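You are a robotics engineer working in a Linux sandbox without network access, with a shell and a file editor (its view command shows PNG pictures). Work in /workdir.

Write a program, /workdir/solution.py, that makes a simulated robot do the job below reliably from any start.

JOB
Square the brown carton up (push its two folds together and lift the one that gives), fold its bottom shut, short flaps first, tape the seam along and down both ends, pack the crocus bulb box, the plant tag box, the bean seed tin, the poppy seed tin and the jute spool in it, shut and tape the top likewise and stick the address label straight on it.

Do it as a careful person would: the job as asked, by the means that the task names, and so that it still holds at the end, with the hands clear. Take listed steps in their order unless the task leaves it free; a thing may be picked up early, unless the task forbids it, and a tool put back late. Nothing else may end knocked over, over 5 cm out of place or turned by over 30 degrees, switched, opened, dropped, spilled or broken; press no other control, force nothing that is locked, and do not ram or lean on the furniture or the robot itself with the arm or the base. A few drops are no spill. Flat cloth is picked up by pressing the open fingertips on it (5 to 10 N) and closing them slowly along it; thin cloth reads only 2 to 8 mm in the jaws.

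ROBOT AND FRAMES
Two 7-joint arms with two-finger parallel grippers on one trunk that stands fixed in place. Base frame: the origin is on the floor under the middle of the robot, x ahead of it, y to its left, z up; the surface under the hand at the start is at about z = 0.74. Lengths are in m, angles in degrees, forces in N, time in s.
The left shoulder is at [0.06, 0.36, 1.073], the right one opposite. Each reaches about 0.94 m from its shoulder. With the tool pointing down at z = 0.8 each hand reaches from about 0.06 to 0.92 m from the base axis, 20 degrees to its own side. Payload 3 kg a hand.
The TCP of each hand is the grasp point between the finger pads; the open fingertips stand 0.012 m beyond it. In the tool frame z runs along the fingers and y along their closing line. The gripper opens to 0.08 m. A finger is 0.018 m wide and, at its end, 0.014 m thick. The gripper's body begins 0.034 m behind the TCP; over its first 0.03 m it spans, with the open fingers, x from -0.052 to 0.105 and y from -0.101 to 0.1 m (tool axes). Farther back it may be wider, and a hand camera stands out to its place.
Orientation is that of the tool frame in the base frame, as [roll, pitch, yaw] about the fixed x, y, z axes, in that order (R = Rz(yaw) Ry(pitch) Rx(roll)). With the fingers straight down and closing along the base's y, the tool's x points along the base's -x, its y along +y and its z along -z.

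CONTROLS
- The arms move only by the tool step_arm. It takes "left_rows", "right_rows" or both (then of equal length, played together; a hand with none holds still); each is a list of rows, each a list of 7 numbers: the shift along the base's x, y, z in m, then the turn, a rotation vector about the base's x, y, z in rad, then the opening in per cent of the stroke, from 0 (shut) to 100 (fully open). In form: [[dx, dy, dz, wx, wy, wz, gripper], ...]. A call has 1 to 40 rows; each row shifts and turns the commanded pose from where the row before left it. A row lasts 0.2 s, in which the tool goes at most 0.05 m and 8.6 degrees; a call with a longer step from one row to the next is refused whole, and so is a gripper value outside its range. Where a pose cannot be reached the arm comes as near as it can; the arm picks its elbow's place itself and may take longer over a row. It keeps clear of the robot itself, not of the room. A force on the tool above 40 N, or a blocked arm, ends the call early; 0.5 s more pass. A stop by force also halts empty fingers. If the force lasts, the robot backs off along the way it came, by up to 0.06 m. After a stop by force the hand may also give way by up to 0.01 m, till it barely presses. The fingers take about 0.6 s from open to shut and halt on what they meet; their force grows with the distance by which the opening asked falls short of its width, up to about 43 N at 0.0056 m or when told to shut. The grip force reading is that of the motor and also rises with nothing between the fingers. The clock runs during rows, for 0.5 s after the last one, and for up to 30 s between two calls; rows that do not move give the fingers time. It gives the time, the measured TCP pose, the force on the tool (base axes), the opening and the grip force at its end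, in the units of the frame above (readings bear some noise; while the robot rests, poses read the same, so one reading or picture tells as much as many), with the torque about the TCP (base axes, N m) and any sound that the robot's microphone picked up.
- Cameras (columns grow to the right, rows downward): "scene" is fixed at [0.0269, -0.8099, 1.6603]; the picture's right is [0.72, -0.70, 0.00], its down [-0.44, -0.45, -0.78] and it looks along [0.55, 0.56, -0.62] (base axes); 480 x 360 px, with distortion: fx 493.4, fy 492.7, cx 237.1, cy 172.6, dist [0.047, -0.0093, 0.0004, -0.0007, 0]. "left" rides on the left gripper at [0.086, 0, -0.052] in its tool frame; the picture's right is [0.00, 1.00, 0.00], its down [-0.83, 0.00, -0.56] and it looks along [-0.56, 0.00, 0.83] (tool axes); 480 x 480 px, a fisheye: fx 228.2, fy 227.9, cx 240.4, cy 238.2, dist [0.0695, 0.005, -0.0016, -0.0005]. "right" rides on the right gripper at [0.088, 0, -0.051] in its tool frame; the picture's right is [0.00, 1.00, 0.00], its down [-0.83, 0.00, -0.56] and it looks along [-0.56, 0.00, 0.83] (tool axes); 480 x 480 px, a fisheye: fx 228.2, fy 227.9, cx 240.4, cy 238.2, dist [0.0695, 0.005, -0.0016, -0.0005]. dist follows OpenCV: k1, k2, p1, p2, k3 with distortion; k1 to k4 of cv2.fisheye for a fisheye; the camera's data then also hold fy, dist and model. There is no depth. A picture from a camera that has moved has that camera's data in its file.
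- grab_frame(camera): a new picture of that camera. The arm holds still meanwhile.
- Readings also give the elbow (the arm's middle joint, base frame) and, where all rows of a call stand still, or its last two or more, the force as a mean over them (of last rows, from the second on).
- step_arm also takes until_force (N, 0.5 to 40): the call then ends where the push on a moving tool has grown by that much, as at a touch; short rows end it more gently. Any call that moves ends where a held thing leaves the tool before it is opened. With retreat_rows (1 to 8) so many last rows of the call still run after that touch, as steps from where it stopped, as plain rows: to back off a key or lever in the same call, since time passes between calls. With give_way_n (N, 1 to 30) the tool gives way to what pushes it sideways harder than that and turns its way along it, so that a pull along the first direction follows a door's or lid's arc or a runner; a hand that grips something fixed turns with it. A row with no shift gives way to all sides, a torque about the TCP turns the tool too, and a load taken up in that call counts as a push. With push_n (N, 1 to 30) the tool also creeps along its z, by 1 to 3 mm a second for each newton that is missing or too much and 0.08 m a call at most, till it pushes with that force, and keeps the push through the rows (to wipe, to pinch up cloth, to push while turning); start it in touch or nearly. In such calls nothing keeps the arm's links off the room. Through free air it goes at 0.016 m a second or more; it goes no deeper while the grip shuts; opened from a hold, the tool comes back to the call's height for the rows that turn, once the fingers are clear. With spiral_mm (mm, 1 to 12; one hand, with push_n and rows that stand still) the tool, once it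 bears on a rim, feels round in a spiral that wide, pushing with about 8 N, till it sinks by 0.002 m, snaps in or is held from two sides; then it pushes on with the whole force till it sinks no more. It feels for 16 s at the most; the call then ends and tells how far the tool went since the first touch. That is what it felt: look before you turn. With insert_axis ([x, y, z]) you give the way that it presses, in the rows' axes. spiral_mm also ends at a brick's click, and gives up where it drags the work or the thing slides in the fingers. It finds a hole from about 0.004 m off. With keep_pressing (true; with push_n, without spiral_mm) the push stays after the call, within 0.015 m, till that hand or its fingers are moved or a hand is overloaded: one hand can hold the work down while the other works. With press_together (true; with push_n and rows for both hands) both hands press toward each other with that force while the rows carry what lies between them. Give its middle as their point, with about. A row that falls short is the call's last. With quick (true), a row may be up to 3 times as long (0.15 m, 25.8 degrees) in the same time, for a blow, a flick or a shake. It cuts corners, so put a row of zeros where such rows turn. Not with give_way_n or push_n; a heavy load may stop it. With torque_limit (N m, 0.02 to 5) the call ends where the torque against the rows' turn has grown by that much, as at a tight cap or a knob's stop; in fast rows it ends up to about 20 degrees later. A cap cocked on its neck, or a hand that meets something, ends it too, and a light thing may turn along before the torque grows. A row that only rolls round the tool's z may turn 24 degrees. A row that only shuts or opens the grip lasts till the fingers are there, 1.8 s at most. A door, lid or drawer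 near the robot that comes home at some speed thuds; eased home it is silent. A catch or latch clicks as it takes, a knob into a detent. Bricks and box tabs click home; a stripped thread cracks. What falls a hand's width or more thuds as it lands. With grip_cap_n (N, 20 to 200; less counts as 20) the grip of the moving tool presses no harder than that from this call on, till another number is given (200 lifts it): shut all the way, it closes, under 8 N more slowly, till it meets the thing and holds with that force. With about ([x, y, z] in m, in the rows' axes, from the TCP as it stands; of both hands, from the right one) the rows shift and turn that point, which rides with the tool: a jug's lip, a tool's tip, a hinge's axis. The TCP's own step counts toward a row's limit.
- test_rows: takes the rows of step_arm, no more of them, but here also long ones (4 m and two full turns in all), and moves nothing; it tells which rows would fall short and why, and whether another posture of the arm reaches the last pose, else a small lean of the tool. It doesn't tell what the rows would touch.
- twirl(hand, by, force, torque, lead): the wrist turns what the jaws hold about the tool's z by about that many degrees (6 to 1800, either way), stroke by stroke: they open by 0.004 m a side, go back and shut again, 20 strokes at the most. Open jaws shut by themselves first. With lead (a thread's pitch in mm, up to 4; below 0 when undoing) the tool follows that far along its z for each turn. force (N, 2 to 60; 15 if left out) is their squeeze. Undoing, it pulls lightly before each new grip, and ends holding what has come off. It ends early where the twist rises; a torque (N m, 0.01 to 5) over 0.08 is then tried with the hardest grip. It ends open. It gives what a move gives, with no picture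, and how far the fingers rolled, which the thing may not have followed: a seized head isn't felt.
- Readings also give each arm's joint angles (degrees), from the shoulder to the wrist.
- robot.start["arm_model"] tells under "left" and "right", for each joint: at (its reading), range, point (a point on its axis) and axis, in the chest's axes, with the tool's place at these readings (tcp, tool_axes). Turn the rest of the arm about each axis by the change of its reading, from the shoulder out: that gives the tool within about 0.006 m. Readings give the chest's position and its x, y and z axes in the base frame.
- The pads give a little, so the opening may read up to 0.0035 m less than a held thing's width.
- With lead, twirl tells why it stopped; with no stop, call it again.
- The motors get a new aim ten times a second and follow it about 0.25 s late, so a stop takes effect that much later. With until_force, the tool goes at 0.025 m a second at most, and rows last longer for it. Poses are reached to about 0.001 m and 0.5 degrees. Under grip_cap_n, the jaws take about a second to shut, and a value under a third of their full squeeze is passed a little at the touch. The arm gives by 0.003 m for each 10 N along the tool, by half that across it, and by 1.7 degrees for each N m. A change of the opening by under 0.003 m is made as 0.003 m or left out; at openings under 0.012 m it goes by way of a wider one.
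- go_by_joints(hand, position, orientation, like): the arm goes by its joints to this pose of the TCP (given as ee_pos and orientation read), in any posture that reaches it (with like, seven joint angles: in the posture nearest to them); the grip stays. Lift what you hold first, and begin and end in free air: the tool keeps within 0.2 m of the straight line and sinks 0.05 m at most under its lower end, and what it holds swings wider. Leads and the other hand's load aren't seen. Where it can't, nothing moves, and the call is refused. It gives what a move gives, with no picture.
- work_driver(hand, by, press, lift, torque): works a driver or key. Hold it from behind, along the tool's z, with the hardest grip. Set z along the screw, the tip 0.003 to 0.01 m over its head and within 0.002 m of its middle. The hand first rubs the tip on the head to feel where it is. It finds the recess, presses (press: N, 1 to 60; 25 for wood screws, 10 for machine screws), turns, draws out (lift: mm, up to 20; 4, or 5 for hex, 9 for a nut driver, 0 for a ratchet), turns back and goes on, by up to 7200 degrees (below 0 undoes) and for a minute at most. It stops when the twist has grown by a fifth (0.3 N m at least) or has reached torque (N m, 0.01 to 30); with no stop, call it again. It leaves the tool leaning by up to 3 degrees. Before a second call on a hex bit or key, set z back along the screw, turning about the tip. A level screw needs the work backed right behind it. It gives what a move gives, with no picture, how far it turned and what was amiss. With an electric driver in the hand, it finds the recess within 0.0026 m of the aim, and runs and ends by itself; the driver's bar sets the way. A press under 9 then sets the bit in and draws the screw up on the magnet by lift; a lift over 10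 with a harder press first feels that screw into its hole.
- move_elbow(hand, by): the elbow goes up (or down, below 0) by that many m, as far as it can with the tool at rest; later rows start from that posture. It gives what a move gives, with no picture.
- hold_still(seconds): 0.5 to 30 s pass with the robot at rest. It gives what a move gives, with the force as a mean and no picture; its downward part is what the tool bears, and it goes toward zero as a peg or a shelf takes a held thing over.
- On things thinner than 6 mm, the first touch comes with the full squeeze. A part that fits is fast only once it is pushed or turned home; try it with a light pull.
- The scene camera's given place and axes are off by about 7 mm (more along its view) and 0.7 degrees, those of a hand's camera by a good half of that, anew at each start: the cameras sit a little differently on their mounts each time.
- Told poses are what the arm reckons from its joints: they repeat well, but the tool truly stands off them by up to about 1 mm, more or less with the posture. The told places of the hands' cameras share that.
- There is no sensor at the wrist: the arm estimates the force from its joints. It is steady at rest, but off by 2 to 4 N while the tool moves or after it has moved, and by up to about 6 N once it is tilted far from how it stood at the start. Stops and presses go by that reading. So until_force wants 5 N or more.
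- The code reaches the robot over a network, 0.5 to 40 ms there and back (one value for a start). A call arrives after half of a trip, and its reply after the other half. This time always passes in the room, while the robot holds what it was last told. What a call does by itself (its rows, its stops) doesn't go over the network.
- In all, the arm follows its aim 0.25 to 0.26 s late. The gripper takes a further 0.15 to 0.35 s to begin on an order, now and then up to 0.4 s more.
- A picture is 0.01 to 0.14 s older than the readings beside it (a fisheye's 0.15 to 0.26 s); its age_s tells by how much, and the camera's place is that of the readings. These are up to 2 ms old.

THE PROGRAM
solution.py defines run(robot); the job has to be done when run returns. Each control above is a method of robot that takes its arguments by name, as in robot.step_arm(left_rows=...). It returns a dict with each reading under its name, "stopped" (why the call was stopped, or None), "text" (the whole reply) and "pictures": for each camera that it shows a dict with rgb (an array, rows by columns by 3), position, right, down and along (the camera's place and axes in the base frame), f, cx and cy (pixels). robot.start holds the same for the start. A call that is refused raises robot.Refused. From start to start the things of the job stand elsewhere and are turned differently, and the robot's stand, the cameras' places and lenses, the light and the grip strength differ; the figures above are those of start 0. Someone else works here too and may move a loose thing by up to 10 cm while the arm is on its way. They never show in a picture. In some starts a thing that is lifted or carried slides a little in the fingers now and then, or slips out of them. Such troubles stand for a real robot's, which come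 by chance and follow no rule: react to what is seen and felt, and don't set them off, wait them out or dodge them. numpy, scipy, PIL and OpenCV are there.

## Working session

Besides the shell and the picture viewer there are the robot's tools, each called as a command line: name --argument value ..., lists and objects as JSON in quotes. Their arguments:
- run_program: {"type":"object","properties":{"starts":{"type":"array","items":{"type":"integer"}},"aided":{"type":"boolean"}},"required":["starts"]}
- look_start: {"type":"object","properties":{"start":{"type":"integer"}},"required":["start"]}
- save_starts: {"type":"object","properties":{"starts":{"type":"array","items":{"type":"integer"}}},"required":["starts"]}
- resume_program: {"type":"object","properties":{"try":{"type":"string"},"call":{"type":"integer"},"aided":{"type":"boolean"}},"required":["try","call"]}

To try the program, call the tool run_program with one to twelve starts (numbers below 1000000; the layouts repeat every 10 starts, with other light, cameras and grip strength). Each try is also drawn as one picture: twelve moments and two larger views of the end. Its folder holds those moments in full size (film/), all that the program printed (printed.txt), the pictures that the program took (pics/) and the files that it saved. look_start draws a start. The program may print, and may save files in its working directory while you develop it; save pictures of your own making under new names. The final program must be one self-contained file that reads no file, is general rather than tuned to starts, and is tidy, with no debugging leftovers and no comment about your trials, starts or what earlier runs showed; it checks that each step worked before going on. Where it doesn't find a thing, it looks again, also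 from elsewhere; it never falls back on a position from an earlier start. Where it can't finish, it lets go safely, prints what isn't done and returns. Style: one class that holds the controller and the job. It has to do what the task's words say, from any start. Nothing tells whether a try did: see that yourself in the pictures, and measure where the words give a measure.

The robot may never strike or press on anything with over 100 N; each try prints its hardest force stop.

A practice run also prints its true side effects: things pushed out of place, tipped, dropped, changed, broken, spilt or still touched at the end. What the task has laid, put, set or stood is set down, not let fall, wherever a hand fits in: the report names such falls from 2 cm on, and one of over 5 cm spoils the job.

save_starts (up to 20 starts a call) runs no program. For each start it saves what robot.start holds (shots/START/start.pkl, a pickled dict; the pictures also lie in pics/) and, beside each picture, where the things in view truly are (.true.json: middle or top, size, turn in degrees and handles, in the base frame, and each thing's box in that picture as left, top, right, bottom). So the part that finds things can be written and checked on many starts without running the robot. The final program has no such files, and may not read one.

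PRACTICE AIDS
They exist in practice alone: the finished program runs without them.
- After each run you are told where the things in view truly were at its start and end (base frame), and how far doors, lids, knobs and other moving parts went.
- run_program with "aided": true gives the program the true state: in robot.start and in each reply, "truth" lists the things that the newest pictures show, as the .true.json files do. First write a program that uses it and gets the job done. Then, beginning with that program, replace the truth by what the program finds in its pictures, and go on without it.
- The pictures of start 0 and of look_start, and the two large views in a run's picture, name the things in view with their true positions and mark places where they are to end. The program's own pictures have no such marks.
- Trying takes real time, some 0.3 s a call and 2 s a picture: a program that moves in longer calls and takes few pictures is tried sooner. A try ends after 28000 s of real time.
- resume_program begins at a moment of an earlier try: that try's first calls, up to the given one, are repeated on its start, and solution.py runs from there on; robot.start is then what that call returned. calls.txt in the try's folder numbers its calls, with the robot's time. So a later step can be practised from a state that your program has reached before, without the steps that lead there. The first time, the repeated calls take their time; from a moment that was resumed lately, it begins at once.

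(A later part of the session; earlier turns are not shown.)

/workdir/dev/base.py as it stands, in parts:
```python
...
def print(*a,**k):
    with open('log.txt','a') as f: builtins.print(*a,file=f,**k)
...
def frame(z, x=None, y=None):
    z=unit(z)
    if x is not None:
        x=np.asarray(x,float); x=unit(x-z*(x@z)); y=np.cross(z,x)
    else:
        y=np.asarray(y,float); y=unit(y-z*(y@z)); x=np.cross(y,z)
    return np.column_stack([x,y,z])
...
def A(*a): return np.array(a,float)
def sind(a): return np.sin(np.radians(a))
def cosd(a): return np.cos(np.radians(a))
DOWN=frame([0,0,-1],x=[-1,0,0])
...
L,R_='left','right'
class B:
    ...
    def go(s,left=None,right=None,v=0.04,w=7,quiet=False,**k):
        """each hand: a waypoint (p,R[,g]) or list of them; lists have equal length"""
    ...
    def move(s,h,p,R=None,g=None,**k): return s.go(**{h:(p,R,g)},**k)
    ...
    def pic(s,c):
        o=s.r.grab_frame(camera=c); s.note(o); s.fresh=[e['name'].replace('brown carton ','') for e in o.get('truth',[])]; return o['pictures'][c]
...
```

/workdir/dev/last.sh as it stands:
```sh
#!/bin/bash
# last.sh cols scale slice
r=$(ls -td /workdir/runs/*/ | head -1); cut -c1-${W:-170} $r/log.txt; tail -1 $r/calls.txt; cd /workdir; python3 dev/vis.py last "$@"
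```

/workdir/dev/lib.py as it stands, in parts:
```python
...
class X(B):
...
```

```bash
cd /workdir; for r in 027 029 030 031 036 037; do echo "=== $r"; sed -n '/^def run/,$p' runs/${r}_start6/solution.py; done; cat runs/038_start6/log.txt | cut -c1-600; python3 dev/vis.py 038 3 1
```

```text
=== 027
def run(robot):
    b=X(robot); Z=0.74
    b.go((b.cmd[L][0]+A(0,0.02,0.04),None),(b.cmd[R_][0]+A(0,-0.02,0.04),None),v=0.01)
    b.go((b.cmd[L][0]+A(0,0.06,0.06),None),(b.cmd[R_][0]+A(0,-0.06,0.06),None),v=0.02)
    b.go((A(0.55,0.1,1.05),DOWN),(A(0.6,-0.55,1.0),DOWN))
    M,u,n,th=b.tube(); O=A(M[0],M[1],0.9205)
    b.pic(R_); g=b.T['green tape gun']; print(g)
    Q=Rz(g['yaw']); Rg=Q@DOWN; p=A(*g['handles'][0])+Q@A(0.052,0,0.002)
    b.move(R_,p+up*0.08,Rg,60); b.move(R_,p,Rg,60,v=0.02); b.move(R_,p,Rg,0)
    b.move(R_,p+up*0.05,Rg,0,v=0.015); b.move(R_,p+up*0.3,Rg)
    b.go(right=gunpose(O+0.1*u-0.15*n+0.1*up,70,u))
    def hold(dz,g):
        R=frame(-up*cosd(20)+u*sind(20),x=-u); return (O-0.085*u+dz*up-R@A(0,0,0.012)+up*0.003,R,g)
    b.go(left=hold(0.08,70)); b.state(L)
    b.go(left=[hold(0.035,70)],v=0.02); b.go(left=[hold(0.015,60),hold(-0.006,55)],v=0.008); b.state(L); b.state()
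=== 029
def run(robot):
    b=X(robot); Z=0.74
    b.go((b.cmd[L][0]+A(0,0.02,0.04),None),(b.cmd[R_][0]+A(0,-0.02,0.04),None),v=0.01)
    b.go((b.cmd[L][0]+A(0,0.06,0.06),None),(b.cmd[R_][0]+A(0,-0.06,0.06),None),v=0.02); b.sync(L,R_)
    b.go((A(0.55,0.1,1.05),DOWN),(A(0.6,-0.55,1.0),DOWN),quiet=True)
    M,u,n,th=b.tube(); O=A(M[0],M[1],0.9205)
    b.pic(R_); g=b.T['green tape gun']
    Q=Rz(g['yaw']); Rg=Q@DOWN; p=A(*g['handles'][0])+Q@A(0.052,0,0.002)
    b.move(R_,p+up*0.08,Rg,60,quiet=True); b.move(R_,p,Rg,60,v=0.02,quiet=True); b.move(R_,p,Rg,0)
    b.move(R_,p+up*0.05,Rg,0,v=0.015); b.move(R_,p+up*0.3,Rg,v=0.025)
    b.go(right=gunpose(O+0.1*u-0.15*n+0.1*up,70,u))
    def hold(dz,g):
        R=frame(-up*cosd(20)+u*sind(20),x=-u); return (O-0.085*u+dz*up-R@A(0,0,0.012)+up*0.003,R,g)
    b.go(left=hold(0.08,70))
    b.go(left=[hold(0.035,70)],v=0.02); b.go(left=[hold(0.015,60),hold(-0.008,55)],v=0.008)
    M,u,n,th=b.tube(L); O=A(M[0],M[1],0.9205)
    def G(s,z,phi): return gunpose(O+s*u+z*up,phi,u)
    def F():
        o=b.last; c=b.pose(R_)[0]+b.pose(R_)[1]@RO-O; print('     roller s,n,z',np.round(A(c@u,c@n,c[2])*1000,1),'tq',o['right_torque'],'FL',o['left_contact_force'])
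    b.go(right=G(0.15,0.05,95)); F()
    b.go(right=G(0.145,-0.05,100),v=0.02); F(); b.state(R_)
    b.go(right=G(0.1255-0.004,-0.05,100),v=0.004); F(); b.state(R_)
    b.go(right=G(0.1255-0.004,-0.03,100),v=0.005); F(); b.state(R_)
    b.go(right=G(0.1255-0.004,0,100),v=0.005); F(); b.state(R_)
    b.go(right=[G(0.1135+0.008*cosd(a),0.008*sind(a),100-a/3) for a in (30,60,90)],v=0.005); F(); b.state(R_)
    b.go(right=G(0.06,0.008,70),v=0.008); F(); b.state(R_); b.state(); b.state(L)
=== 030
def run(robot):
    b=X(robot); Z=0.74
    M,u,n,th=b.tube(L); O=A(M[0],M[1],0.9205)
    def G(s,z,phi): return gunpose(O+s*u+z*up,phi,u)
    def F():
        o=b.last; c=b.pose(R_)[0]+b.pose(R_)[1]@RO-O; print('     roller s,n,z',np.round(A(c@u,c@n,c[2])*1000,1),'tq',o['right_torque'],'FL',o['left_contact_force'])
    b.cmd[R_]=G(0.06,0.008,70)
    b.go(right=G(0.04,0.008,72),v=0.008); F()
    b.rel(L,up*0.04,v=0.01); b.sync(L); b.state(L)
    def side(dz):
        R=frame(-up*cosd(45)-n*sind(45),x=n); return (O+0.06*n+up*(dz+0.0064)-R@A(0,0,0.012),R,70)
    b.rel(L,n*0.15+up*0.02); b.go(left=side(0.03)); b.state(L); b.go(left=side(-0.008),v=0.008)
    b.go(right=G(-0.04,0.008,60),v=0.01); F(); b.state(L)
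    b.go(right=G(-0.1135,0.008,40),v=0.01); F(); b.state(L)
    b.go(right=[G(-0.1135-0.008*sind(a),0.008*cosd(a),40-a/6) for a in (30,60,90)],v=0.005); F()
    b.go(right=G(-0.1215,-0.03,25),v=0.005); F()
    b.go(right=G(-0.1215,-0.065,25),v=0.005); F(); b.state()
    b.go(right=G(-0.1215,-0.065,50),v=0.005); F(); b.state()
    for phi in (60,70):
        d=-0.012*cosd(phi)+0.024*sind(phi)
        b.go(right=G(-0.1095-d,-0.065,phi),v=0.005,w=3); F(); b.state()
=== 031
def run(robot):
    b=X(robot); Z=0.74
    M,u,n,th=b.tube(L); O=A(M[0],M[1],0.9205)
    def G(s,z,phi): return gunpose(O+s*u+z*up,phi,u)
    b.go(right=G(-0.15,-0.065,55),v=0.008); b.go(right=G(-0.15,0.06,70),v=0.02)
    b.rel(L,up*0.04,v=0.01); b.sync(L); b.rel(L,n*0.15+up*0.05); b.go(left=(A(0.55,0.1,1.05),DOWN),quiet=True)
    Q=Rz(-8); Rg=Q@DOWN; p=A(0.636,-0.619,0.769)+Q@A(0.052,0,0.002)
    b.move(R_,p+up*0.3,Rg,v=0.03); b.move(R_,p+up*0.02,Rg,v=0.03); b.move(R_,p,Rg,v=0.005); b.move(R_,p,Rg,70); b.move(R_,p+up*0.3,Rg)
    b.state(R_)
    b.look(L,O-0.24*u+0.0*up,O-0.11*u-0.05*up,up=(0,0,-1))
    b.go(left=(A(0.55,0.1,1.05),DOWN),quiet=True)
    b.move(R_,O+0.1*u-0.2*n+0.15*up,Rz(60)@DOWN)
    R=frame(-up*cosd(10)+n*sind(10),x=u-0.3*n); b.move(R_,O+0.12*u+0.05*up,R); b.state(R_)
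=== 036
def run(robot):
    b=X(robot); Z=0.74
    M,u,n,th=b.tube(); O=A(M[0],M[1],Z)
    b.rel(R_,up*0.1-n*0.2,quiet=True)
    b.go((O+up*0.25+n*0.16,frame(-n-up,x=-u)),(O+up*0.25-n*0.16,frame(n-up,x=-u)),quiet=True)
    quarter(b,O,u,n,0,0.15,0.0,0.1135,25)
    quarter(b,O,u,n,-0.11,0.15,0.0365-0.015,0.14,60)
    b.go((O+up*0.28+n*0.2,frame(-n-up,x=-u)),(O+up*0.28-n*0.2,frame(n-up,x=-u)),quiet=True)
    b.pic(L); c=b.T['inside']; print(c); O=A(*c['top'][:2],Z+0.108)
    def F(f,**k): return [flap_pose(O,s*n,0.075,f,tilt=20,inner=True,**k) for s in(1,-1)]
    def path(x,**k): b.go([a for a,c in x],[c for a,c in x],**k)
    path([F(0,off=0.008,dz=0.08),F(0,off=0.008,dz=0.03)]); path([F(0,off=0.008)],v=0.01); b.state()
    for f in(-60,-120,-150):
        path([F(x) for x in np.linspace(f+(60 if f>-130 else 30),f,5)],v=0.01); b.state()
    path([F(x) for x in np.linspace(-150,-40,8)],v=0.012); b.state()
    path([F(-40,dz=0.08)]); b.state(L)
=== 037
def run(robot):
    b=X(robot); Z=0.74
    O=A(0.643,-0.165,0.7475); u=A(cosd(-16),sind(-16),0); n=np.cross(up,u)
    b.go((A(0.65,0.15,1.0),DOWN),(A(0.55,-0.5,1.05),DOWN),quiet=True); b.pic(L)
    for name,H,s,w,h in(('plant tag box',0.024,-0.02,0.03,0.105),('bean seed tin',0.032,-0.02,-0.035,0.083)):
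        t=b.T[name]; p=A(*t['centre'][:2],Z+H); R=Rz(t['yaw'] if 'box' in name else 0)@DOWN
        b.move(L,p+up*0.08,R,100,quiet=True); b.move(L,p,R,100,v=0.02,quiet=True); b.go(left=(p,R,0),grip_cap_n=20)
        b.move(L,p+up*0.22,R,0)
        R=frame(-up,x=-u); c=O-s*u+w*n
        b.move(L,c+up*0.23,R,0,quiet=True); b.move(L,c+up*h,R,0,v=0.015); b.pic(L); print(b.T[name])
        b.move(L,c+up*h,R,90); b.move(L,c+up*0.23,R,90,quiet=True); b.state(L)
r t 1.9 [ 0.6998 -0.4001  1.0005] e [-0.2 -0.1  0.5] 0.2 F [-0.8, 1.1, 2.1] w 0.08 [-1, 20, -3, 102, 1, 58, -4]
{'name': 'address label', 'centre': [0.922, -0.396, 0.815], 'size': [0.076, 0.114, 0.0], 'yaw': -90.0, 'tilt': 0, 'foot_top_z': [0.814, 0.816]} {'name': 'label feeder', 'centre': [0.948, -0.396, 0.777], 'size': [0.12, 0.118, 0.075], 'yaw': -90.0, 'tilt': 0, 'foot_top_z': [0.74, 0.815]}
r t 3.9 [ 0.822  -0.3962  0.8553] e [ 0.  -0.2  0.3] 0.2 F [0.1, 1.2, -0.6] w 0.08 [-6, 46, 4, 101, 6, -7, -10]
r t 8.0 [ 0.8633 -0.4762  0.8952] e [ 1.3 -0.2  0.2] 0.4 F [-0.1, 2.0, 0.3] w 0.08 [-45, 85, 71, 49, -24, 66, -113]
r t 9.0 [ 0.8627 -0.4557  0.8602] e [0.7 0.3 0.2] 0.3 F [0.2, 2.9, 1.7] w 0.08 [-45, 87, 70, 52, -25, 62, -114]
/workdir/runs/038_start6 ['002_right', '004_right', '008_right']
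```

View /workdir/v/m.png

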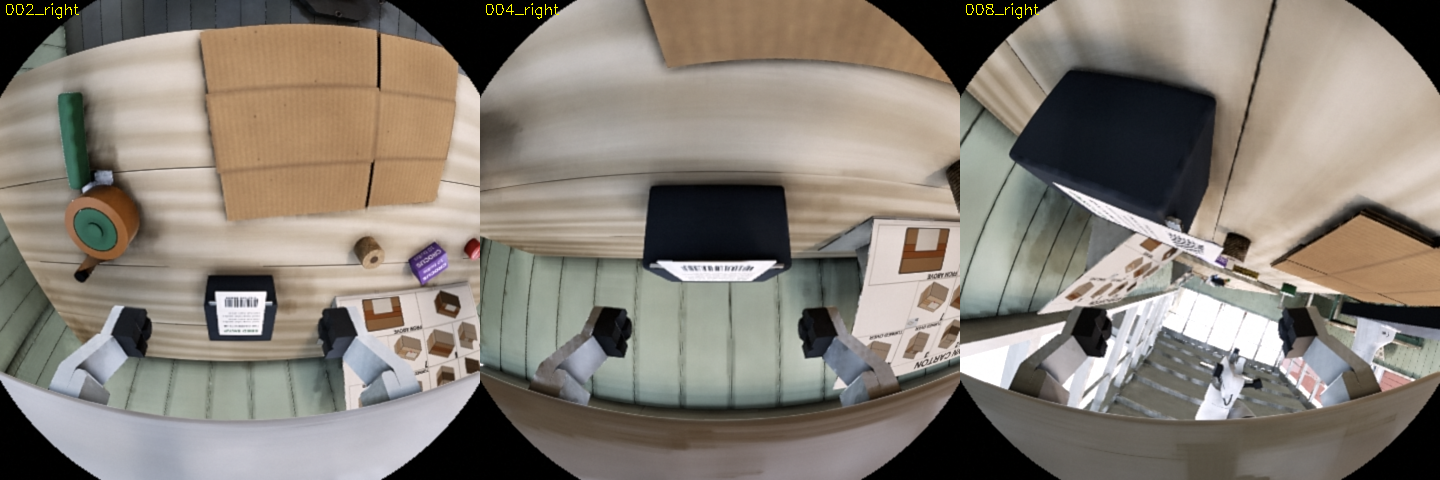

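```bash
cd /workdir; cat > dev/e1.py <<'EOF'
def run(robot):
    b=X(robot); Z=0.74
    b.move(R_,A(0.7,-0.45,1.05),DOWN); b.pic(R_); t=b.T['address label']; print(t)
    c=A(*t['centre']); e=A(cosd(t['yaw']+90),sind(t['yaw']+90),0); n=np.cross(up,e)
    def P(tip,p,g): 
        R=frame(e*cosd(p)-up*sind(p),x=-n); return (tip-R@A(0,0,0.012),R,g)
    tip=c-e*(0.057-0.016)
    b.go(right=P(tip-e*0.06+up*0.12,50,32)); b.go(right=P(tip-e*0.05,36,32),v=0.02); b.pic(R_)
    b.go(right=P(tip,36,32),v=0.008); b.pic(R_)
    b.go(right=P(tip,36,0)); b.pic(R_); print(b.T['address label'])
    b.go(right=P(tip+up*0.02,36,0),v=0.005); b.pic(R_); print(b.T['address label'])
    b.go(right=P(tip+up*0.06+e*0.01,36,0),v=0.005); b.pic(R_); print(b.T['address label'])
    b.go(right=P(tip+up*0.13+e*0.01,36,0),v=0.008); b.pic(R_); print(b.T['address label'])
    b.go(right=P(tip+up*0.2-e*0.1,36,0),v=0.015); b.pic(R_); print(b.T['address label']); b.pic('scene')
EOF
cat dev/base.py dev/lib.py dev/e1.py > solution.py
```

```text
(no output)
```

resume_program --try "031_start6" --call 235 --aided true

```text
start 6: the program ran to its end; ended at 307 s after 18 calls; force stops 0; side effects: sp label is still touched; picture: runs/039_start6/film.png
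truly, at the start (base frame, m): brown carton middle [0.626, -0.173, 0.742], turned -84.0 degrees; crocus bulb box middle [0.869, -0.008, 0.76], turned -49.0 degrees; brown carton inside top [0.582, -0.178, 0.818], turned -84.0 degrees; plant tag box middle [0.745, 0.189, 0.752], turned 18.0 degrees; bean seed tin middle [0.597, 0.163, 0.756], turned 68.0 degrees; poppy seed tin middle [0.841, 0.138, 0.754], turned 164.0 degrees; jute spool middle [0.836, -0.171, 0.76], turned 46.0 degrees; address label middle [0.922, -0.396, 0.815], turned -90.0 degrees; brown carton back bottom flap middle [0.554, -0.332, 0.751], turned to 0.0 degrees (shut 90.0, open 0.0); brown carton front bottom flap middle [0.538, -0.183, 0.742], turned to 0.0 degrees (shut 90.0, open 0.0); brown carton left bottom flap middle [0.538, -0.147, 0.748], turned to 0.0 degrees (shut 90.0, open 0.0); brown carton back wall middle [0.642, -0.322, 0.751], turned to 178.0 degrees (shut 90.0, open 0.0); brown carton left top flap middle [0.707, -0.129, 0.748], turned to 0.0 degrees (shut 90.0, open 0.0); brown carton left wall middle [0.622, -0.138, 0.748], turned to 2.0 degrees (shut 90.0, open 0.0); brown carton right wall middle [0.646, -0.357, 0.744], turned to 2.0 degrees (shut 90.0, open 0.0); brown carton front top flap middle [0.714, -0.163, 0.742], turned to 0.0 degrees (shut 90.0, open 0.0)
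truly, at the end (base frame, m): brown carton middle [0.637, -0.243, 0.866], turned -16.0 degrees; crocus bulb box middle [0.869, -0.008, 0.76], turned -49.0 degrees; brown carton inside top [0.658, -0.169, 0.911], turned -16.0 degrees; plant tag box middle [0.745, 0.189, 0.752], turned 18.0 degrees; bean seed tin middle [0.597, 0.163, 0.756], turned 68.0 degrees; poppy seed tin middle [0.841, 0.138, 0.754], turned 164.0 degrees; jute spool middle [0.836, -0.171, 0.76], turned 46.0 degrees; address label middle [0.809, -0.396, 0.984], turned -90.0 degrees; brown carton right bottom flap middle [0.729, -0.189, 0.913], turned to 90.0 degrees (shut 90.0, open 0.0); brown carton front bottom flap middle [0.647, -0.206, 0.917], turned to 90.3 degrees (shut 90.0, open 0.0); brown carton right wall middle [0.766, -0.199, 0.866], turned to 89.9 degrees (shut 90.0, open 0.0); brown carton left bottom flap middle [0.587, -0.149, 0.913], turned to 90.0 degrees (shut 90.0, open 0.0); brown carton back bottom flap middle [0.668, -0.132, 0.917], turned to 90.3 degrees (shut 90.0, open 0.0); brown carton back wall middle [0.679, -0.095, 0.866], turned to 90.1 degrees (shut 90.0, open 0.0); brown carton left wall middle [0.55, -0.139, 0.866], turned to 89.9 degrees (shut 90.0, open 0.0); label feeder middle [0.948, -0.396, 0.777], turned -90.0 degrees
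truly, parts that move: brown carton back bottom flap turns from 90 (shut) to 0 (open) degrees: 0 at the start, 0 to 90.3 on the way, 90.3 at the end; brown carton front bottom flap turns from 90 (shut) to 0 (open) degrees: 0 at the start, 0 to 90.3 on the way, 90.3 at the end; brown carton left bottom flap turns from 90 (shut) to 0 (open) degrees: 0 at the start, 0 to 90 on the way, 90 at the end; brown carton back wall turns from 90 (shut) to 0 (open) degrees: 178 at the start, 90.1 to 178 on the way, 90.1 at the end; brown carton left top flap turns from 90 (shut) to 0 (open) degrees: 0 at the start, 0 to 0 on the way, 0 at the end; brown carton left wall turns from 90 (shut) to 0 (open) degrees: 2 at the start, 2 to 89.9 on the way, 89.9 at the end; brown carton right wall turns from 90 (shut) to 0 (open) degrees: 2 at the start, 2 to 89.9 on the way, 89.9 at the end; brown carton front top flap turns from 90 (shut) to 0 (open) degrees: 0 at the start, 0 to 1.5 on the way, 1.5 at the end
```

```bash
cd /workdir; W=200 dev/last.sh 4 0.85 ' -8:'
```

```text
r t 289.6 [ 0.7006 -0.4509  1.0497] e [ 0.6 -0.9 -0.3] 0.1 F [0.0, 2.0, 0.7] w 0.0559 [-44, 23, 42, 97, -17, 66, 2]
{'name': 'address label', 'centre': [0.922, -0.396, 0.815], 'size': [0.076, 0.114, 0.0], 'yaw': -90.0, 'tilt': 0, 'foot_top_z': [0.814, 0.816]}
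r t 293.1 [ 0.8146 -0.3957  0.9427] e [ 1.3  0.3 -1.5] 0.2 F [-0.2, 2.4, 0.8] w 0.026 [-38, 42, 36, 99, -70, 12, -43]
r t 295.1 [ 0.8226 -0.3953  0.8228] e [1.3 0.7 0.7] 0.3 F [0.5, 2.2, 2.1] w 0.026 [-37, 61, 37, 84, -146, 12, 22]
r t 297.1 [ 0.8717 -0.3958  0.8216] e [ 0.4  0.2 -0.5] 0.2 F [-1.5, 2.6, 0.9] w 0.026 [-28, 67, 28, 68, -129, 5, 10]
r t 298.2 [ 0.8748 -0.3968  0.8333] e [ 3.5 -0.8 11.2] 1.6 F [-1.4, 1.0, 18.5] w 0.0005 [-29, 67, 30, 68, -133, 6, 12]
{'name': 'address label', 'centre': [0.919, -0.396, 0.837], 'size': [0.076, 0.114, 0.0], 'yaw': -90.0, 'tilt': 36, 'foot_top_z': [0.815, 0.858]}
r t 299.7 [ 0.8724 -0.396   0.8416] e [ 1.1  0.  -0.5] 0.2 F [0.7, 2.1, 0.1] w 0.0002 [-27, 64, 27, 69, -127, 4, 9]
{'name': 'address label', 'centre': [0.922, -0.395, 0.83], 'size': [0.076, 0.114, 0.0], 'yaw': -90.0, 'tilt': 10, 'foot_top_z': [0.815, 0.844]}
r t 302.1 [ 0.8817 -0.3961  0.8812] e [ 0.4 -0.1 -0.9] 0.2 F [-1.0, 2.7, 0.8] w 0.0002 [-25, 60, 22, 70, -112, 2, -1]
{'name': 'address label', 'centre': [0.924, -0.395, 0.849], 'size': [0.076, 0.114, 0.0], 'yaw': -90.0, 'tilt': 39, 'foot_top_z': [0.815, 0.884]}
r t 304.5 [ 0.8819 -0.3963  0.9513] e [ 0.6 -0.3 -0.8] 0.2 F [-0.7, 1.2, 0.5] w 0.0002 [-25, 51, 22, 78, -92, 2, -18]
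{'name': 'address label', 'centre': [0.919, -0.396, 0.914], 'size': [0.076, 0.114, 0.0], 'yaw': -90.0, 'tilt': 48, 'foot_top_z': [0.873, 0.954]}
r t 306.9 [ 0.7727 -0.3963  1.0214] e [ 1.4 -0.3 -0.7] 0.3 F [0.3, 1.5, 1.6] w 0.0002 [-35, 28, 27, 101, -118, -1, 12]
{'name': 'address label', 'centre': [0.809, -0.396, 0.984], 'size': [0.076, 0.114, 0.0], 'yaw': -90.0, 'tilt': 48, 'foot_top_z': [0.944, 1.024]}
253 306.9 s grab_frame
/workdir/runs/039_start6 ['293_right', '295_right', '297_right', '300_right', '302_right', '304_right', '306_right', '307_scene']
```

View /workdir/v/m.png

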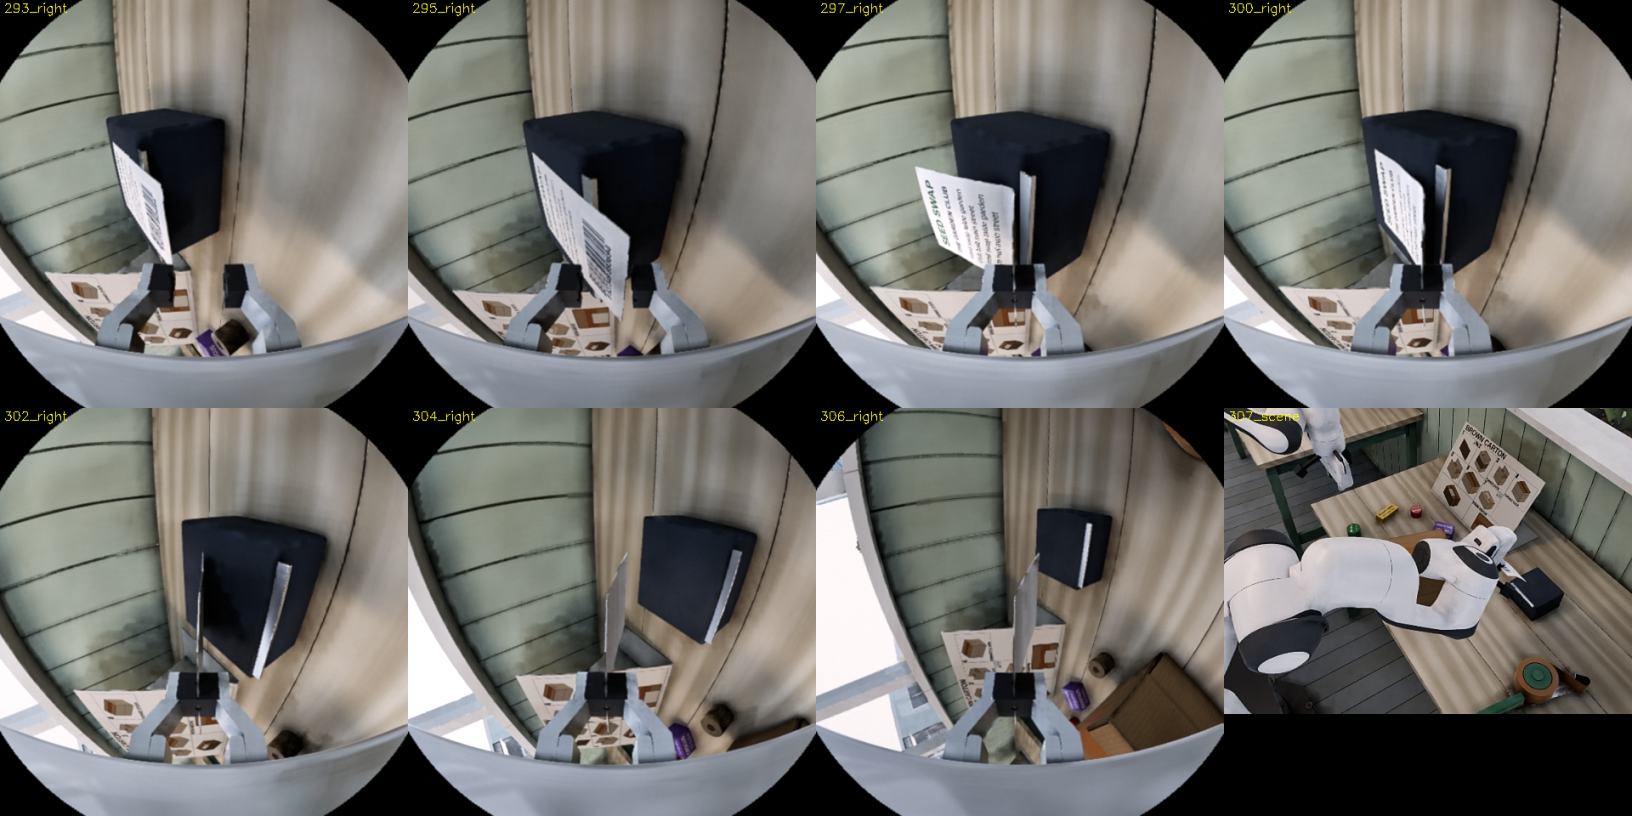

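```bash
cd /workdir
cat > dev/e1.py <<'EOF'
def run(robot):
    b=X(robot); Z=0.74; b.grip[R_]=0
    O=A(0.658,-0.169,0.9205); e=A(cosd(-16),sind(-16),0); n=np.cross(up,e)
    def P(tip,p,g): 
        R=frame(e*cosd(p)-up*sind(p),x=-n); return (tip-R@A(0,0,0.012),R,g)
    def lay(a,dz=0,g=0,back=0):
        J=O+e*(0.057-back)+0.076*(-e*cosd(a)+up*sind(a))+up*dz
        return P(J+0.022*(-e*cosd(45)+up*sind(45)),45,g)
    def lab(c=R_):
        b.pic(c); t=b.T['address label']; d=A(*t['centre'])-O; print('   label',np.round(A(d@e,d@n,d[2])*1000),t['yaw'],t['tilt'],t['foot_top_z'])
    def press(s,dz,w=0,g=0):
        R=frame(-up*cosd(25)-n*sind(25),x=n); return (O+s*e+w*n+up*(dz+0.0038)-R@A(0,0,0.012),R,g)
    b.go(right=lay(55,0.06),v=0.025); lab()
    b.go(right=lay(55,0.0),v=0.01); lab()
    b.go(right=[lay(a) for a in (45,35,25)],v=0.008); lab()
    b.go(right=[lay(a) for a in (15,8,1)],v=0.008); lab()
    b.go(left=press(0.035,0.06,0.12)); b.go(left=press(0.035,0.02),v=0.02); b.go(left=press(0.035,-0.005),v=0.005); lab()
    b.go(right=lay(1,0.004,10)); lab()
    b.go(right=lay(1,0.004,10,0.012),v=0.004); lab()
    b.go(right=lay(1,0.004,10,0.04),v=0.004); lab()
    b.go(right=lay(1,0.06,10,0.1),v=0.02); lab()
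    b.go(left=press(0.035,0.03),v=0.01); lab(); lab(L)
EOF
cat dev/base.py dev/lib.py dev/e1.py > solution.py
```

```text
(no output)
```

resume_program --try "039_start6" --call 253 --aided true

```text
start 6: the program ran to its end; ended at 322 s after 12 calls; force stops 0; side effects: sp label is still touched; picture: runs/040_start6/film.png
truly, at the start (base frame, m): brown carton middle [0.626, -0.173, 0.742], turned -84.0 degrees; crocus bulb box middle [0.869, -0.008, 0.76], turned -49.0 degrees; brown carton inside top [0.582, -0.178, 0.818], turned -84.0 degrees; plant tag box middle [0.745, 0.189, 0.752], turned 18.0 degrees; bean seed tin middle [0.597, 0.163, 0.756], turned 68.0 degrees; poppy seed tin middle [0.841, 0.138, 0.754], turned 164.0 degrees; jute spool middle [0.836, -0.171, 0.76], turned 46.0 degrees; address label middle [0.922, -0.396, 0.815], turned -90.0 degrees; brown carton back bottom flap middle [0.554, -0.332, 0.751], turned to 0.0 degrees (shut 90.0, open 0.0); brown carton front bottom flap middle [0.538, -0.183, 0.742], turned to 0.0 degrees (shut 90.0, open 0.0); brown carton left bottom flap middle [0.538, -0.147, 0.748], turned to 0.0 degrees (shut 90.0, open 0.0); brown carton back wall middle [0.642, -0.322, 0.751], turned to 178.0 degrees (shut 90.0, open 0.0); brown carton left top flap middle [0.707, -0.129, 0.748], turned to 0.0 degrees (shut 90.0, open 0.0); brown carton left wall middle [0.622, -0.138, 0.748], turned to 2.0 degrees (shut 90.0, open 0.0); brown carton right wall middle [0.646, -0.357, 0.744], turned to 2.0 degrees (shut 90.0, open 0.0); brown carton front top flap middle [0.714, -0.163, 0.742], turned to 0.0 degrees (shut 90.0, open 0.0)
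truly, at the end (base frame, m): brown carton middle [0.637, -0.246, 0.866], turned -16.0 degrees; crocus bulb box middle [0.869, -0.008, 0.76], turned -49.0 degrees; brown carton inside top [0.658, -0.173, 0.911], turned -16.0 degrees; plant tag box middle [0.745, 0.189, 0.752], turned 18.0 degrees; bean seed tin middle [0.597, 0.163, 0.756], turned 68.0 degrees; poppy seed tin middle [0.841, 0.138, 0.754], turned 164.0 degrees; jute spool middle [0.836, -0.171, 0.76], turned 46.0 degrees; address label middle [0.663, -0.173, 0.932], turned -105.0 degrees; brown carton left bottom flap middle [0.587, -0.152, 0.913], turned to 89.9 degrees (shut 90.0, open 0.0); brown carton back bottom flap middle [0.669, -0.135, 0.917], turned to 90.2 degrees (shut 90.0, open 0.0); brown carton right bottom flap middle [0.729, -0.192, 0.913], turned to 89.9 degrees (shut 90.0, open 0.0); brown carton front bottom flap middle [0.647, -0.21, 0.917], turned to 90.2 degrees (shut 90.0, open 0.0); brown carton left wall middle [0.55, -0.142, 0.866], turned to 89.9 degrees (shut 90.0, open 0.0); brown carton back wall middle [0.679, -0.099, 0.866], turned to 90.1 degrees (shut 90.0, open 0.0); brown carton left top flap middle [0.55, -0.142, 0.782], turned to -0.1 degrees (shut 90.0, open 0.0); brown carton back top flap middle [0.679, -0.099, 0.778], turned to 1.3 degrees (shut 90.0, open 0.0)
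truly, parts that move: brown carton back bottom flap turns from 90 (shut) to 0 (open) degrees: 0 at the start, 0 to 90.3 on the way, 90.2 at the end; brown carton front bottom flap turns from 90 (shut) to 0 (open) degrees: 0 at the start, 0 to 90.3 on the way, 90.2 at the end; brown carton left bottom flap turns from 90 (shut) to 0 (open) degrees: 0 at the start, 0 to 90 on the way, 89.9 at the end; brown carton back wall turns from 90 (shut) to 0 (open) degrees: 178 at the start, 90.1 to 178 on the way, 90.1 at the end; brown carton left top flap turns from 90 (shut) to 0 (open) degrees: 0 at the start, -0.1 to 0 on the way, -0.1 at the end; brown carton left wall turns from 90 (shut) to 0 (open) degrees: 2 at the start, 2 to 89.9 on the way, 89.9 at the end; brown carton right wall turns from 90 (shut) to 0 (open) degrees: 2 at the start, 2 to 89.9 on the way, 89.9 at the end; brown carton front top flap turns from 90 (shut) to 0 (open) degrees: 0 at the start, 0 to 1.5 on the way, 0.8 at the end
```

```bash
cd /workdir; W=200 dev/last.sh 4 0.8 ' -11:'
```

```text
r t 309.7 [ 0.6471 -0.166   1.0663] e [-0.7  0.1 -0.5] 0.4 F [-1.0, 2.0, 0.4] w 0.0002 [-16, 3, 36, 126, -66, 28, 0]
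   label [ 19.   1. 104.] -106.0 55 [0.978, 1.069]
r t 311.4 [ 0.6483 -0.1656  1.007 ] e [0.5 0.5 0.2] 0.5 F [0.7, 0.3, 2.3] w 0.0002 [-14, 10, 34, 126, -81, 28, 12]
   label [22.  2. 44.] -105.0 54 [0.92, 1.01]
r t 313.2 [ 0.6233 -0.1589  0.9762] e [-0.2  0.2 -0.5] 0.5 F [0.3, 2.0, 1.7] w 0.0002 [-12, 10, 34, 129, -87, 29, 21]
   label [ 8.  1. 28.] -105.0 32 [0.919, 0.979]
r t 315.0 [ 0.6169 -0.157   0.9464] e [0.3 0.1 0.5] 0.5 F [-0.6, 1.4, 1.6] w 0.0002 [-11, 14, 33, 129, -93, 31, 27]
   label [ 6.  2. 14.] -106.0 3 [0.919, 0.949]
l t 318.8 [ 0.7255 -0.0567  0.9958] e [-0.6  1.7  0.6] 0.2 F [-1.5, -0.1, 1.5] w 0.0 [-4, 63, 60, 61, -28, 69, -67]
l t 320.7 [ 0.6955 -0.1679  0.9583] e [2.5 5.9 3.1] 1.1 F [3.3, 11.0, 4.8] w 0.0 [14, 72, 55, 42, -28, 71, -64]
   !! ['left hand out of reach, approached as far as the arm can: row 5 (row 5: the arm would meet the other arm; short by 0.005 m and 0.0 degrees)']
   ABORT None
  S: bb=90 bt=1 bw=90 fb=90 lb=89 lt=0 lw=89 rb=89 [('brown ', [0.637, -0.246, 0.866], -16.0, 90)]
265 322.2 s grab_frame
/workdir/runs/040_start6 ['308_scene', '310_right', '312_right', '314_right', '316_right', '320_scene']
```

View /workdir/v/m.png

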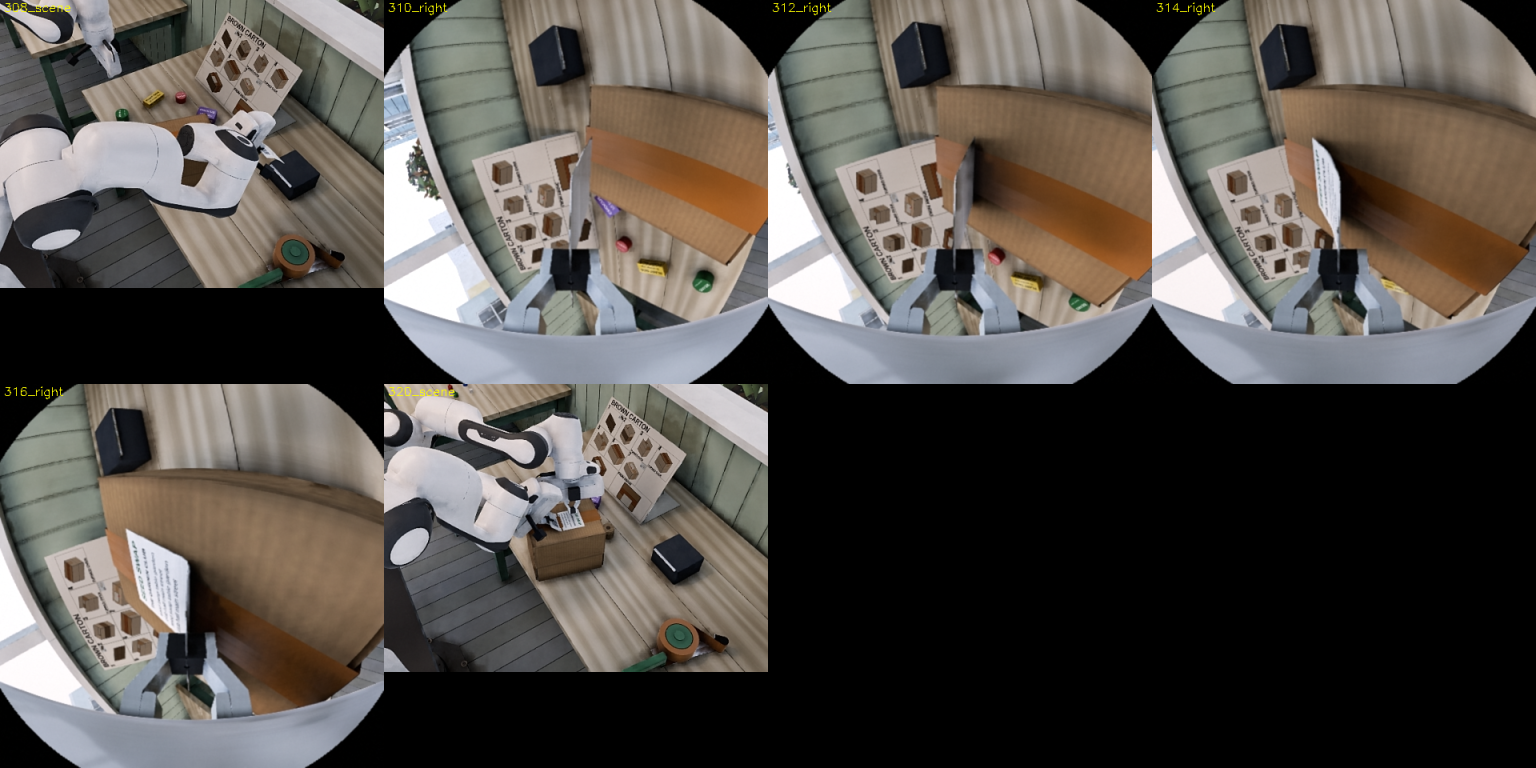

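```bash
cd /workdir; tail -14 runs/040_start6/calls.txt; cat > dev/e1.py <<'EOF'
def run(robot):
    b=X(robot); Z=0.74; b.grip[R_]=0
    O=A(0.658,-0.169,0.9205); e=A(cosd(-16),sind(-16),0); n=np.cross(up,e)
    def P(tip,p,g): 
        R=frame(e*cosd(p)-up*sind(p),x=-n); return (tip-R@A(0,0,0.012),R,g)
    def lay(a,dz=0,g=0,back=0):
        J=O+e*(0.057-back)+0.076*(-e*cosd(a)+up*sind(a))+up*dz
        return P(J+0.022*(-e*cosd(45)+up*sind(45)),45,g)
    def lab(c=R_):
        b.pic(c); t=b.T['address label']; d=A(*t['centre'])-O; print('   label',np.round(A(d@e,d@n,d[2])*1000),t['yaw'],t['tilt'],t['foot_top_z'])
    def press(s,dz,w=0,g=0):
        R=frame(-up,x=-n); return (O+s*e+w*n+up*dz-R@A(0,0,0.012),R,g)
    b.go(right=lay(0,-0.003),v=0.003); lab()
    b.go(right=lay(0,0.002,12)); lab()
    b.go(right=lay(0,0.002,12,0.012),v=0.004); lab()
    b.go(right=lay(0,0.002,12,0.04),v=0.004); lab()
    b.go(right=lay(0,0.06,12,0.06),v=0.02); lab()
    b.go(right=press(0,0.05)); lab()
    b.go(right=press(0,-0.004),v=0.008); lab()
    b.go(right=press(0,0.05)); lab()
EOF
cat dev/base.py dev/lib.py dev/e1.py > solution.py
```

```text
252 306.9 s grab_frame
253 306.9 s grab_frame
254 309.7 s step_arm
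255 309.7 s grab_frame
256 311.4 s step_arm
257 311.5 s grab_frame
258 313.2 s step_arm
259 313.2 s grab_frame
260 315.0 s step_arm
261 315.0 s grab_frame
262 318.8 s step_arm
263 320.7 s step_arm
264 322.2 s step_arm
265 322.2 s grab_frame
```

resume_program --try "040_start6" --call 261 --aided true

```text
start 6: the program ran to its end; ended at 327 s after 16 calls; force stops 0; side effects: none; picture: runs/041_start6/film.png
truly, at the start (base frame, m): brown carton middle [0.626, -0.173, 0.742], turned -84.0 degrees; crocus bulb box middle [0.869, -0.008, 0.76], turned -49.0 degrees; brown carton inside top [0.582, -0.178, 0.818], turned -84.0 degrees; plant tag box middle [0.745, 0.189, 0.752], turned 18.0 degrees; bean seed tin middle [0.597, 0.163, 0.756], turned 68.0 degrees; poppy seed tin middle [0.841, 0.138, 0.754], turned 164.0 degrees; jute spool middle [0.836, -0.171, 0.76], turned 46.0 degrees; address label middle [0.922, -0.396, 0.815], turned -90.0 degrees; brown carton back bottom flap middle [0.554, -0.332, 0.751], turned to 0.0 degrees (shut 90.0, open 0.0); brown carton front bottom flap middle [0.538, -0.183, 0.742], turned to 0.0 degrees (shut 90.0, open 0.0); brown carton left bottom flap middle [0.538, -0.147, 0.748], turned to 0.0 degrees (shut 90.0, open 0.0); brown carton back wall middle [0.642, -0.322, 0.751], turned to 178.0 degrees (shut 90.0, open 0.0); brown carton left top flap middle [0.707, -0.129, 0.748], turned to 0.0 degrees (shut 90.0, open 0.0); brown carton left wall middle [0.622, -0.138, 0.748], turned to 2.0 degrees (shut 90.0, open 0.0); brown carton right wall middle [0.646, -0.357, 0.744], turned to 2.0 degrees (shut 90.0, open 0.0); brown carton front top flap middle [0.714, -0.163, 0.742], turned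 to 0.0 degrees (shut 90.0, open 0.0)
truly, at the end (base frame, m): brown carton middle [0.585, -0.227, 0.866], turned -13.0 degrees; crocus bulb box middle [0.869, -0.008, 0.76], turned -49.0 degrees; brown carton inside top [0.602, -0.152, 0.911], turned -13.0 degrees; plant tag box middle [0.745, 0.189, 0.752], turned 18.0 degrees; bean seed tin middle [0.597, 0.163, 0.756], turned 68.0 degrees; poppy seed tin middle [0.841, 0.138, 0.754], turned 164.0 degrees; jute spool middle [0.836, -0.171, 0.76], turned 46.0 degrees; address label middle [0.602, -0.15, 0.919], turned -103.0 degrees; brown carton right bottom flap middle [0.674, -0.168, 0.913], turned to 89.9 degrees (shut 90.0, open 0.0); brown carton front bottom flap middle [0.594, -0.19, 0.917], turned to 90.2 degrees (shut 90.0, open 0.0); brown carton back bottom flap middle [0.611, -0.114, 0.917], turned to 90.3 degrees (shut 90.0, open 0.0); brown carton right wall middle [0.711, -0.176, 0.866], turned to 89.9 degrees (shut 90.0, open 0.0); brown carton left bottom flap middle [0.53, -0.136, 0.913], turned to 89.9 degrees (shut 90.0, open 0.0); brown carton back wall middle [0.619, -0.077, 0.866], turned to 90.1 degrees (shut 90.0, open 0.0); brown carton left wall middle [0.493, -0.127, 0.866], turned to 89.9 degrees (shut 90.0, open 0.0); brown carton right top flap middle [0.711, -0.177, 0.782], turned to 0.0 degrees (shut 90.0, open 0.0)
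truly, parts that move: brown carton back bottom flap turns from 90 (shut) to 0 (open) degrees: 0 at the start, 0 to 90.3 on the way, 90.3 at the end; brown carton front bottom flap turns from 90 (shut) to 0 (open) degrees: 0 at the start, 0 to 90.3 on the way, 90.2 at the end; brown carton left bottom flap turns from 90 (shut) to 0 (open) degrees: 0 at the start, 0 to 90 on the way, 89.9 at the end; brown carton back wall turns from 90 (shut) to 0 (open) degrees: 178 at the start, 90.1 to 178 on the way, 90.1 at the end; brown carton left top flap turns from 90 (shut) to 0 (open) degrees: 0 at the start, -0.1 to 0 on the way, -0.1 at the end; brown carton left wall turns from 90 (shut) to 0 (open) degrees: 2 at the start, 2 to 89.9 on the way, 89.9 at the end; brown carton right wall turns from 90 (shut) to 0 (open) degrees: 2 at the start, 2 to 89.9 on the way, 89.9 at the end; brown carton front top flap turns from 90 (shut) to 0 (open) degrees: 0 at the start, 0 to 1.4 on the way, 1.1 at the end
```

```bash
cd /workdir; W=200 dev/last.sh 4 0.8 ' -8:'
```

```text
r t 316.0 [ 0.6162 -0.1568  0.943 ] e [-0.4  0.3  1.5] 0.1 F [0.2, 0.6, 4.9] w 0.0002 [-11, 14, 33, 129, -94, 32, 27]
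   label [ 5.  0. 12.] -106.0 2 [0.919, 0.946]
r t 317.2 [ 0.6161 -0.157   0.9465] e [-0.5  0.1 -0. ] 0.2 F [-0.5, 2.3, 0.2] w 0.0103 [-11, 14, 33, 129, -93, 32, 27]
   label [ 2.  1. 12.] -106.0 0 [0.919, 0.946]
r t 318.4 [ 0.6046 -0.1538  0.9456] e [-0.5  0.  -0.9] 0.1 F [0.7, 1.3, 2.0] w 0.0103 [-10, 12, 34, 131, -93, 32, 28]
   label [-10.   1.  12.] -105.0 0 [0.919, 0.945]
r t 320.4 [ 0.5782 -0.146   0.9467] e [0.  0.1 0.2] 0.1 F [0.0, 1.8, -0.2] w 0.0103 [-9, 9, 34, 135, -92, 32, 30]
   label [-37.   3.  12.] -104.0 0 [0.919, 0.946]
r t 321.7 [ 0.5586 -0.1405  1.0041] e [-0.4  0.1 -0.4] 0.1 F [1.0, 1.2, -0.3] w 0.0103 [-9, -3, 35, 139, -76, 28, 18]
   label [-59.   3.  -1.] -103.0 0 [0.919, 0.919]
r t 323.7 [ 0.6573 -0.1684  0.9829] e [-0.7  0.6  0.4] 0.4 F [-2.0, 1.1, 1.4] w 0.0 [-18, 24, 40, 106, -18, 57, -45]
   label [-59.   3.  -1.] -103.0 0 [0.919, 0.919]
r t 325.7 [ 0.6579 -0.169   0.9313] e [-0.1  0.   2.8] 0.2 F [-2.2, 2.4, 6.8] w 0.0 [-16, 28, 37, 108, -21, 51, -43]
   label [-59.   3.  -1.] -103.0 0 [0.919, 0.919]
r t 326.6 [ 0.6574 -0.1689  0.9822] e [-0.6  0.1 -0.3] 0.3 F [0.2, 1.6, 0.7] w 0.0 [-17, 23, 39, 106, -18, 57, -45]
   label [-59.   3.  -1.] -103.0 0 [0.919, 0.919]
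277 326.7 s grab_frame
/workdir/runs/041_start6 ['320_right', '322_right', '324_right', '326_right', '328_right', '331_right', '333_right', '335_right']
```

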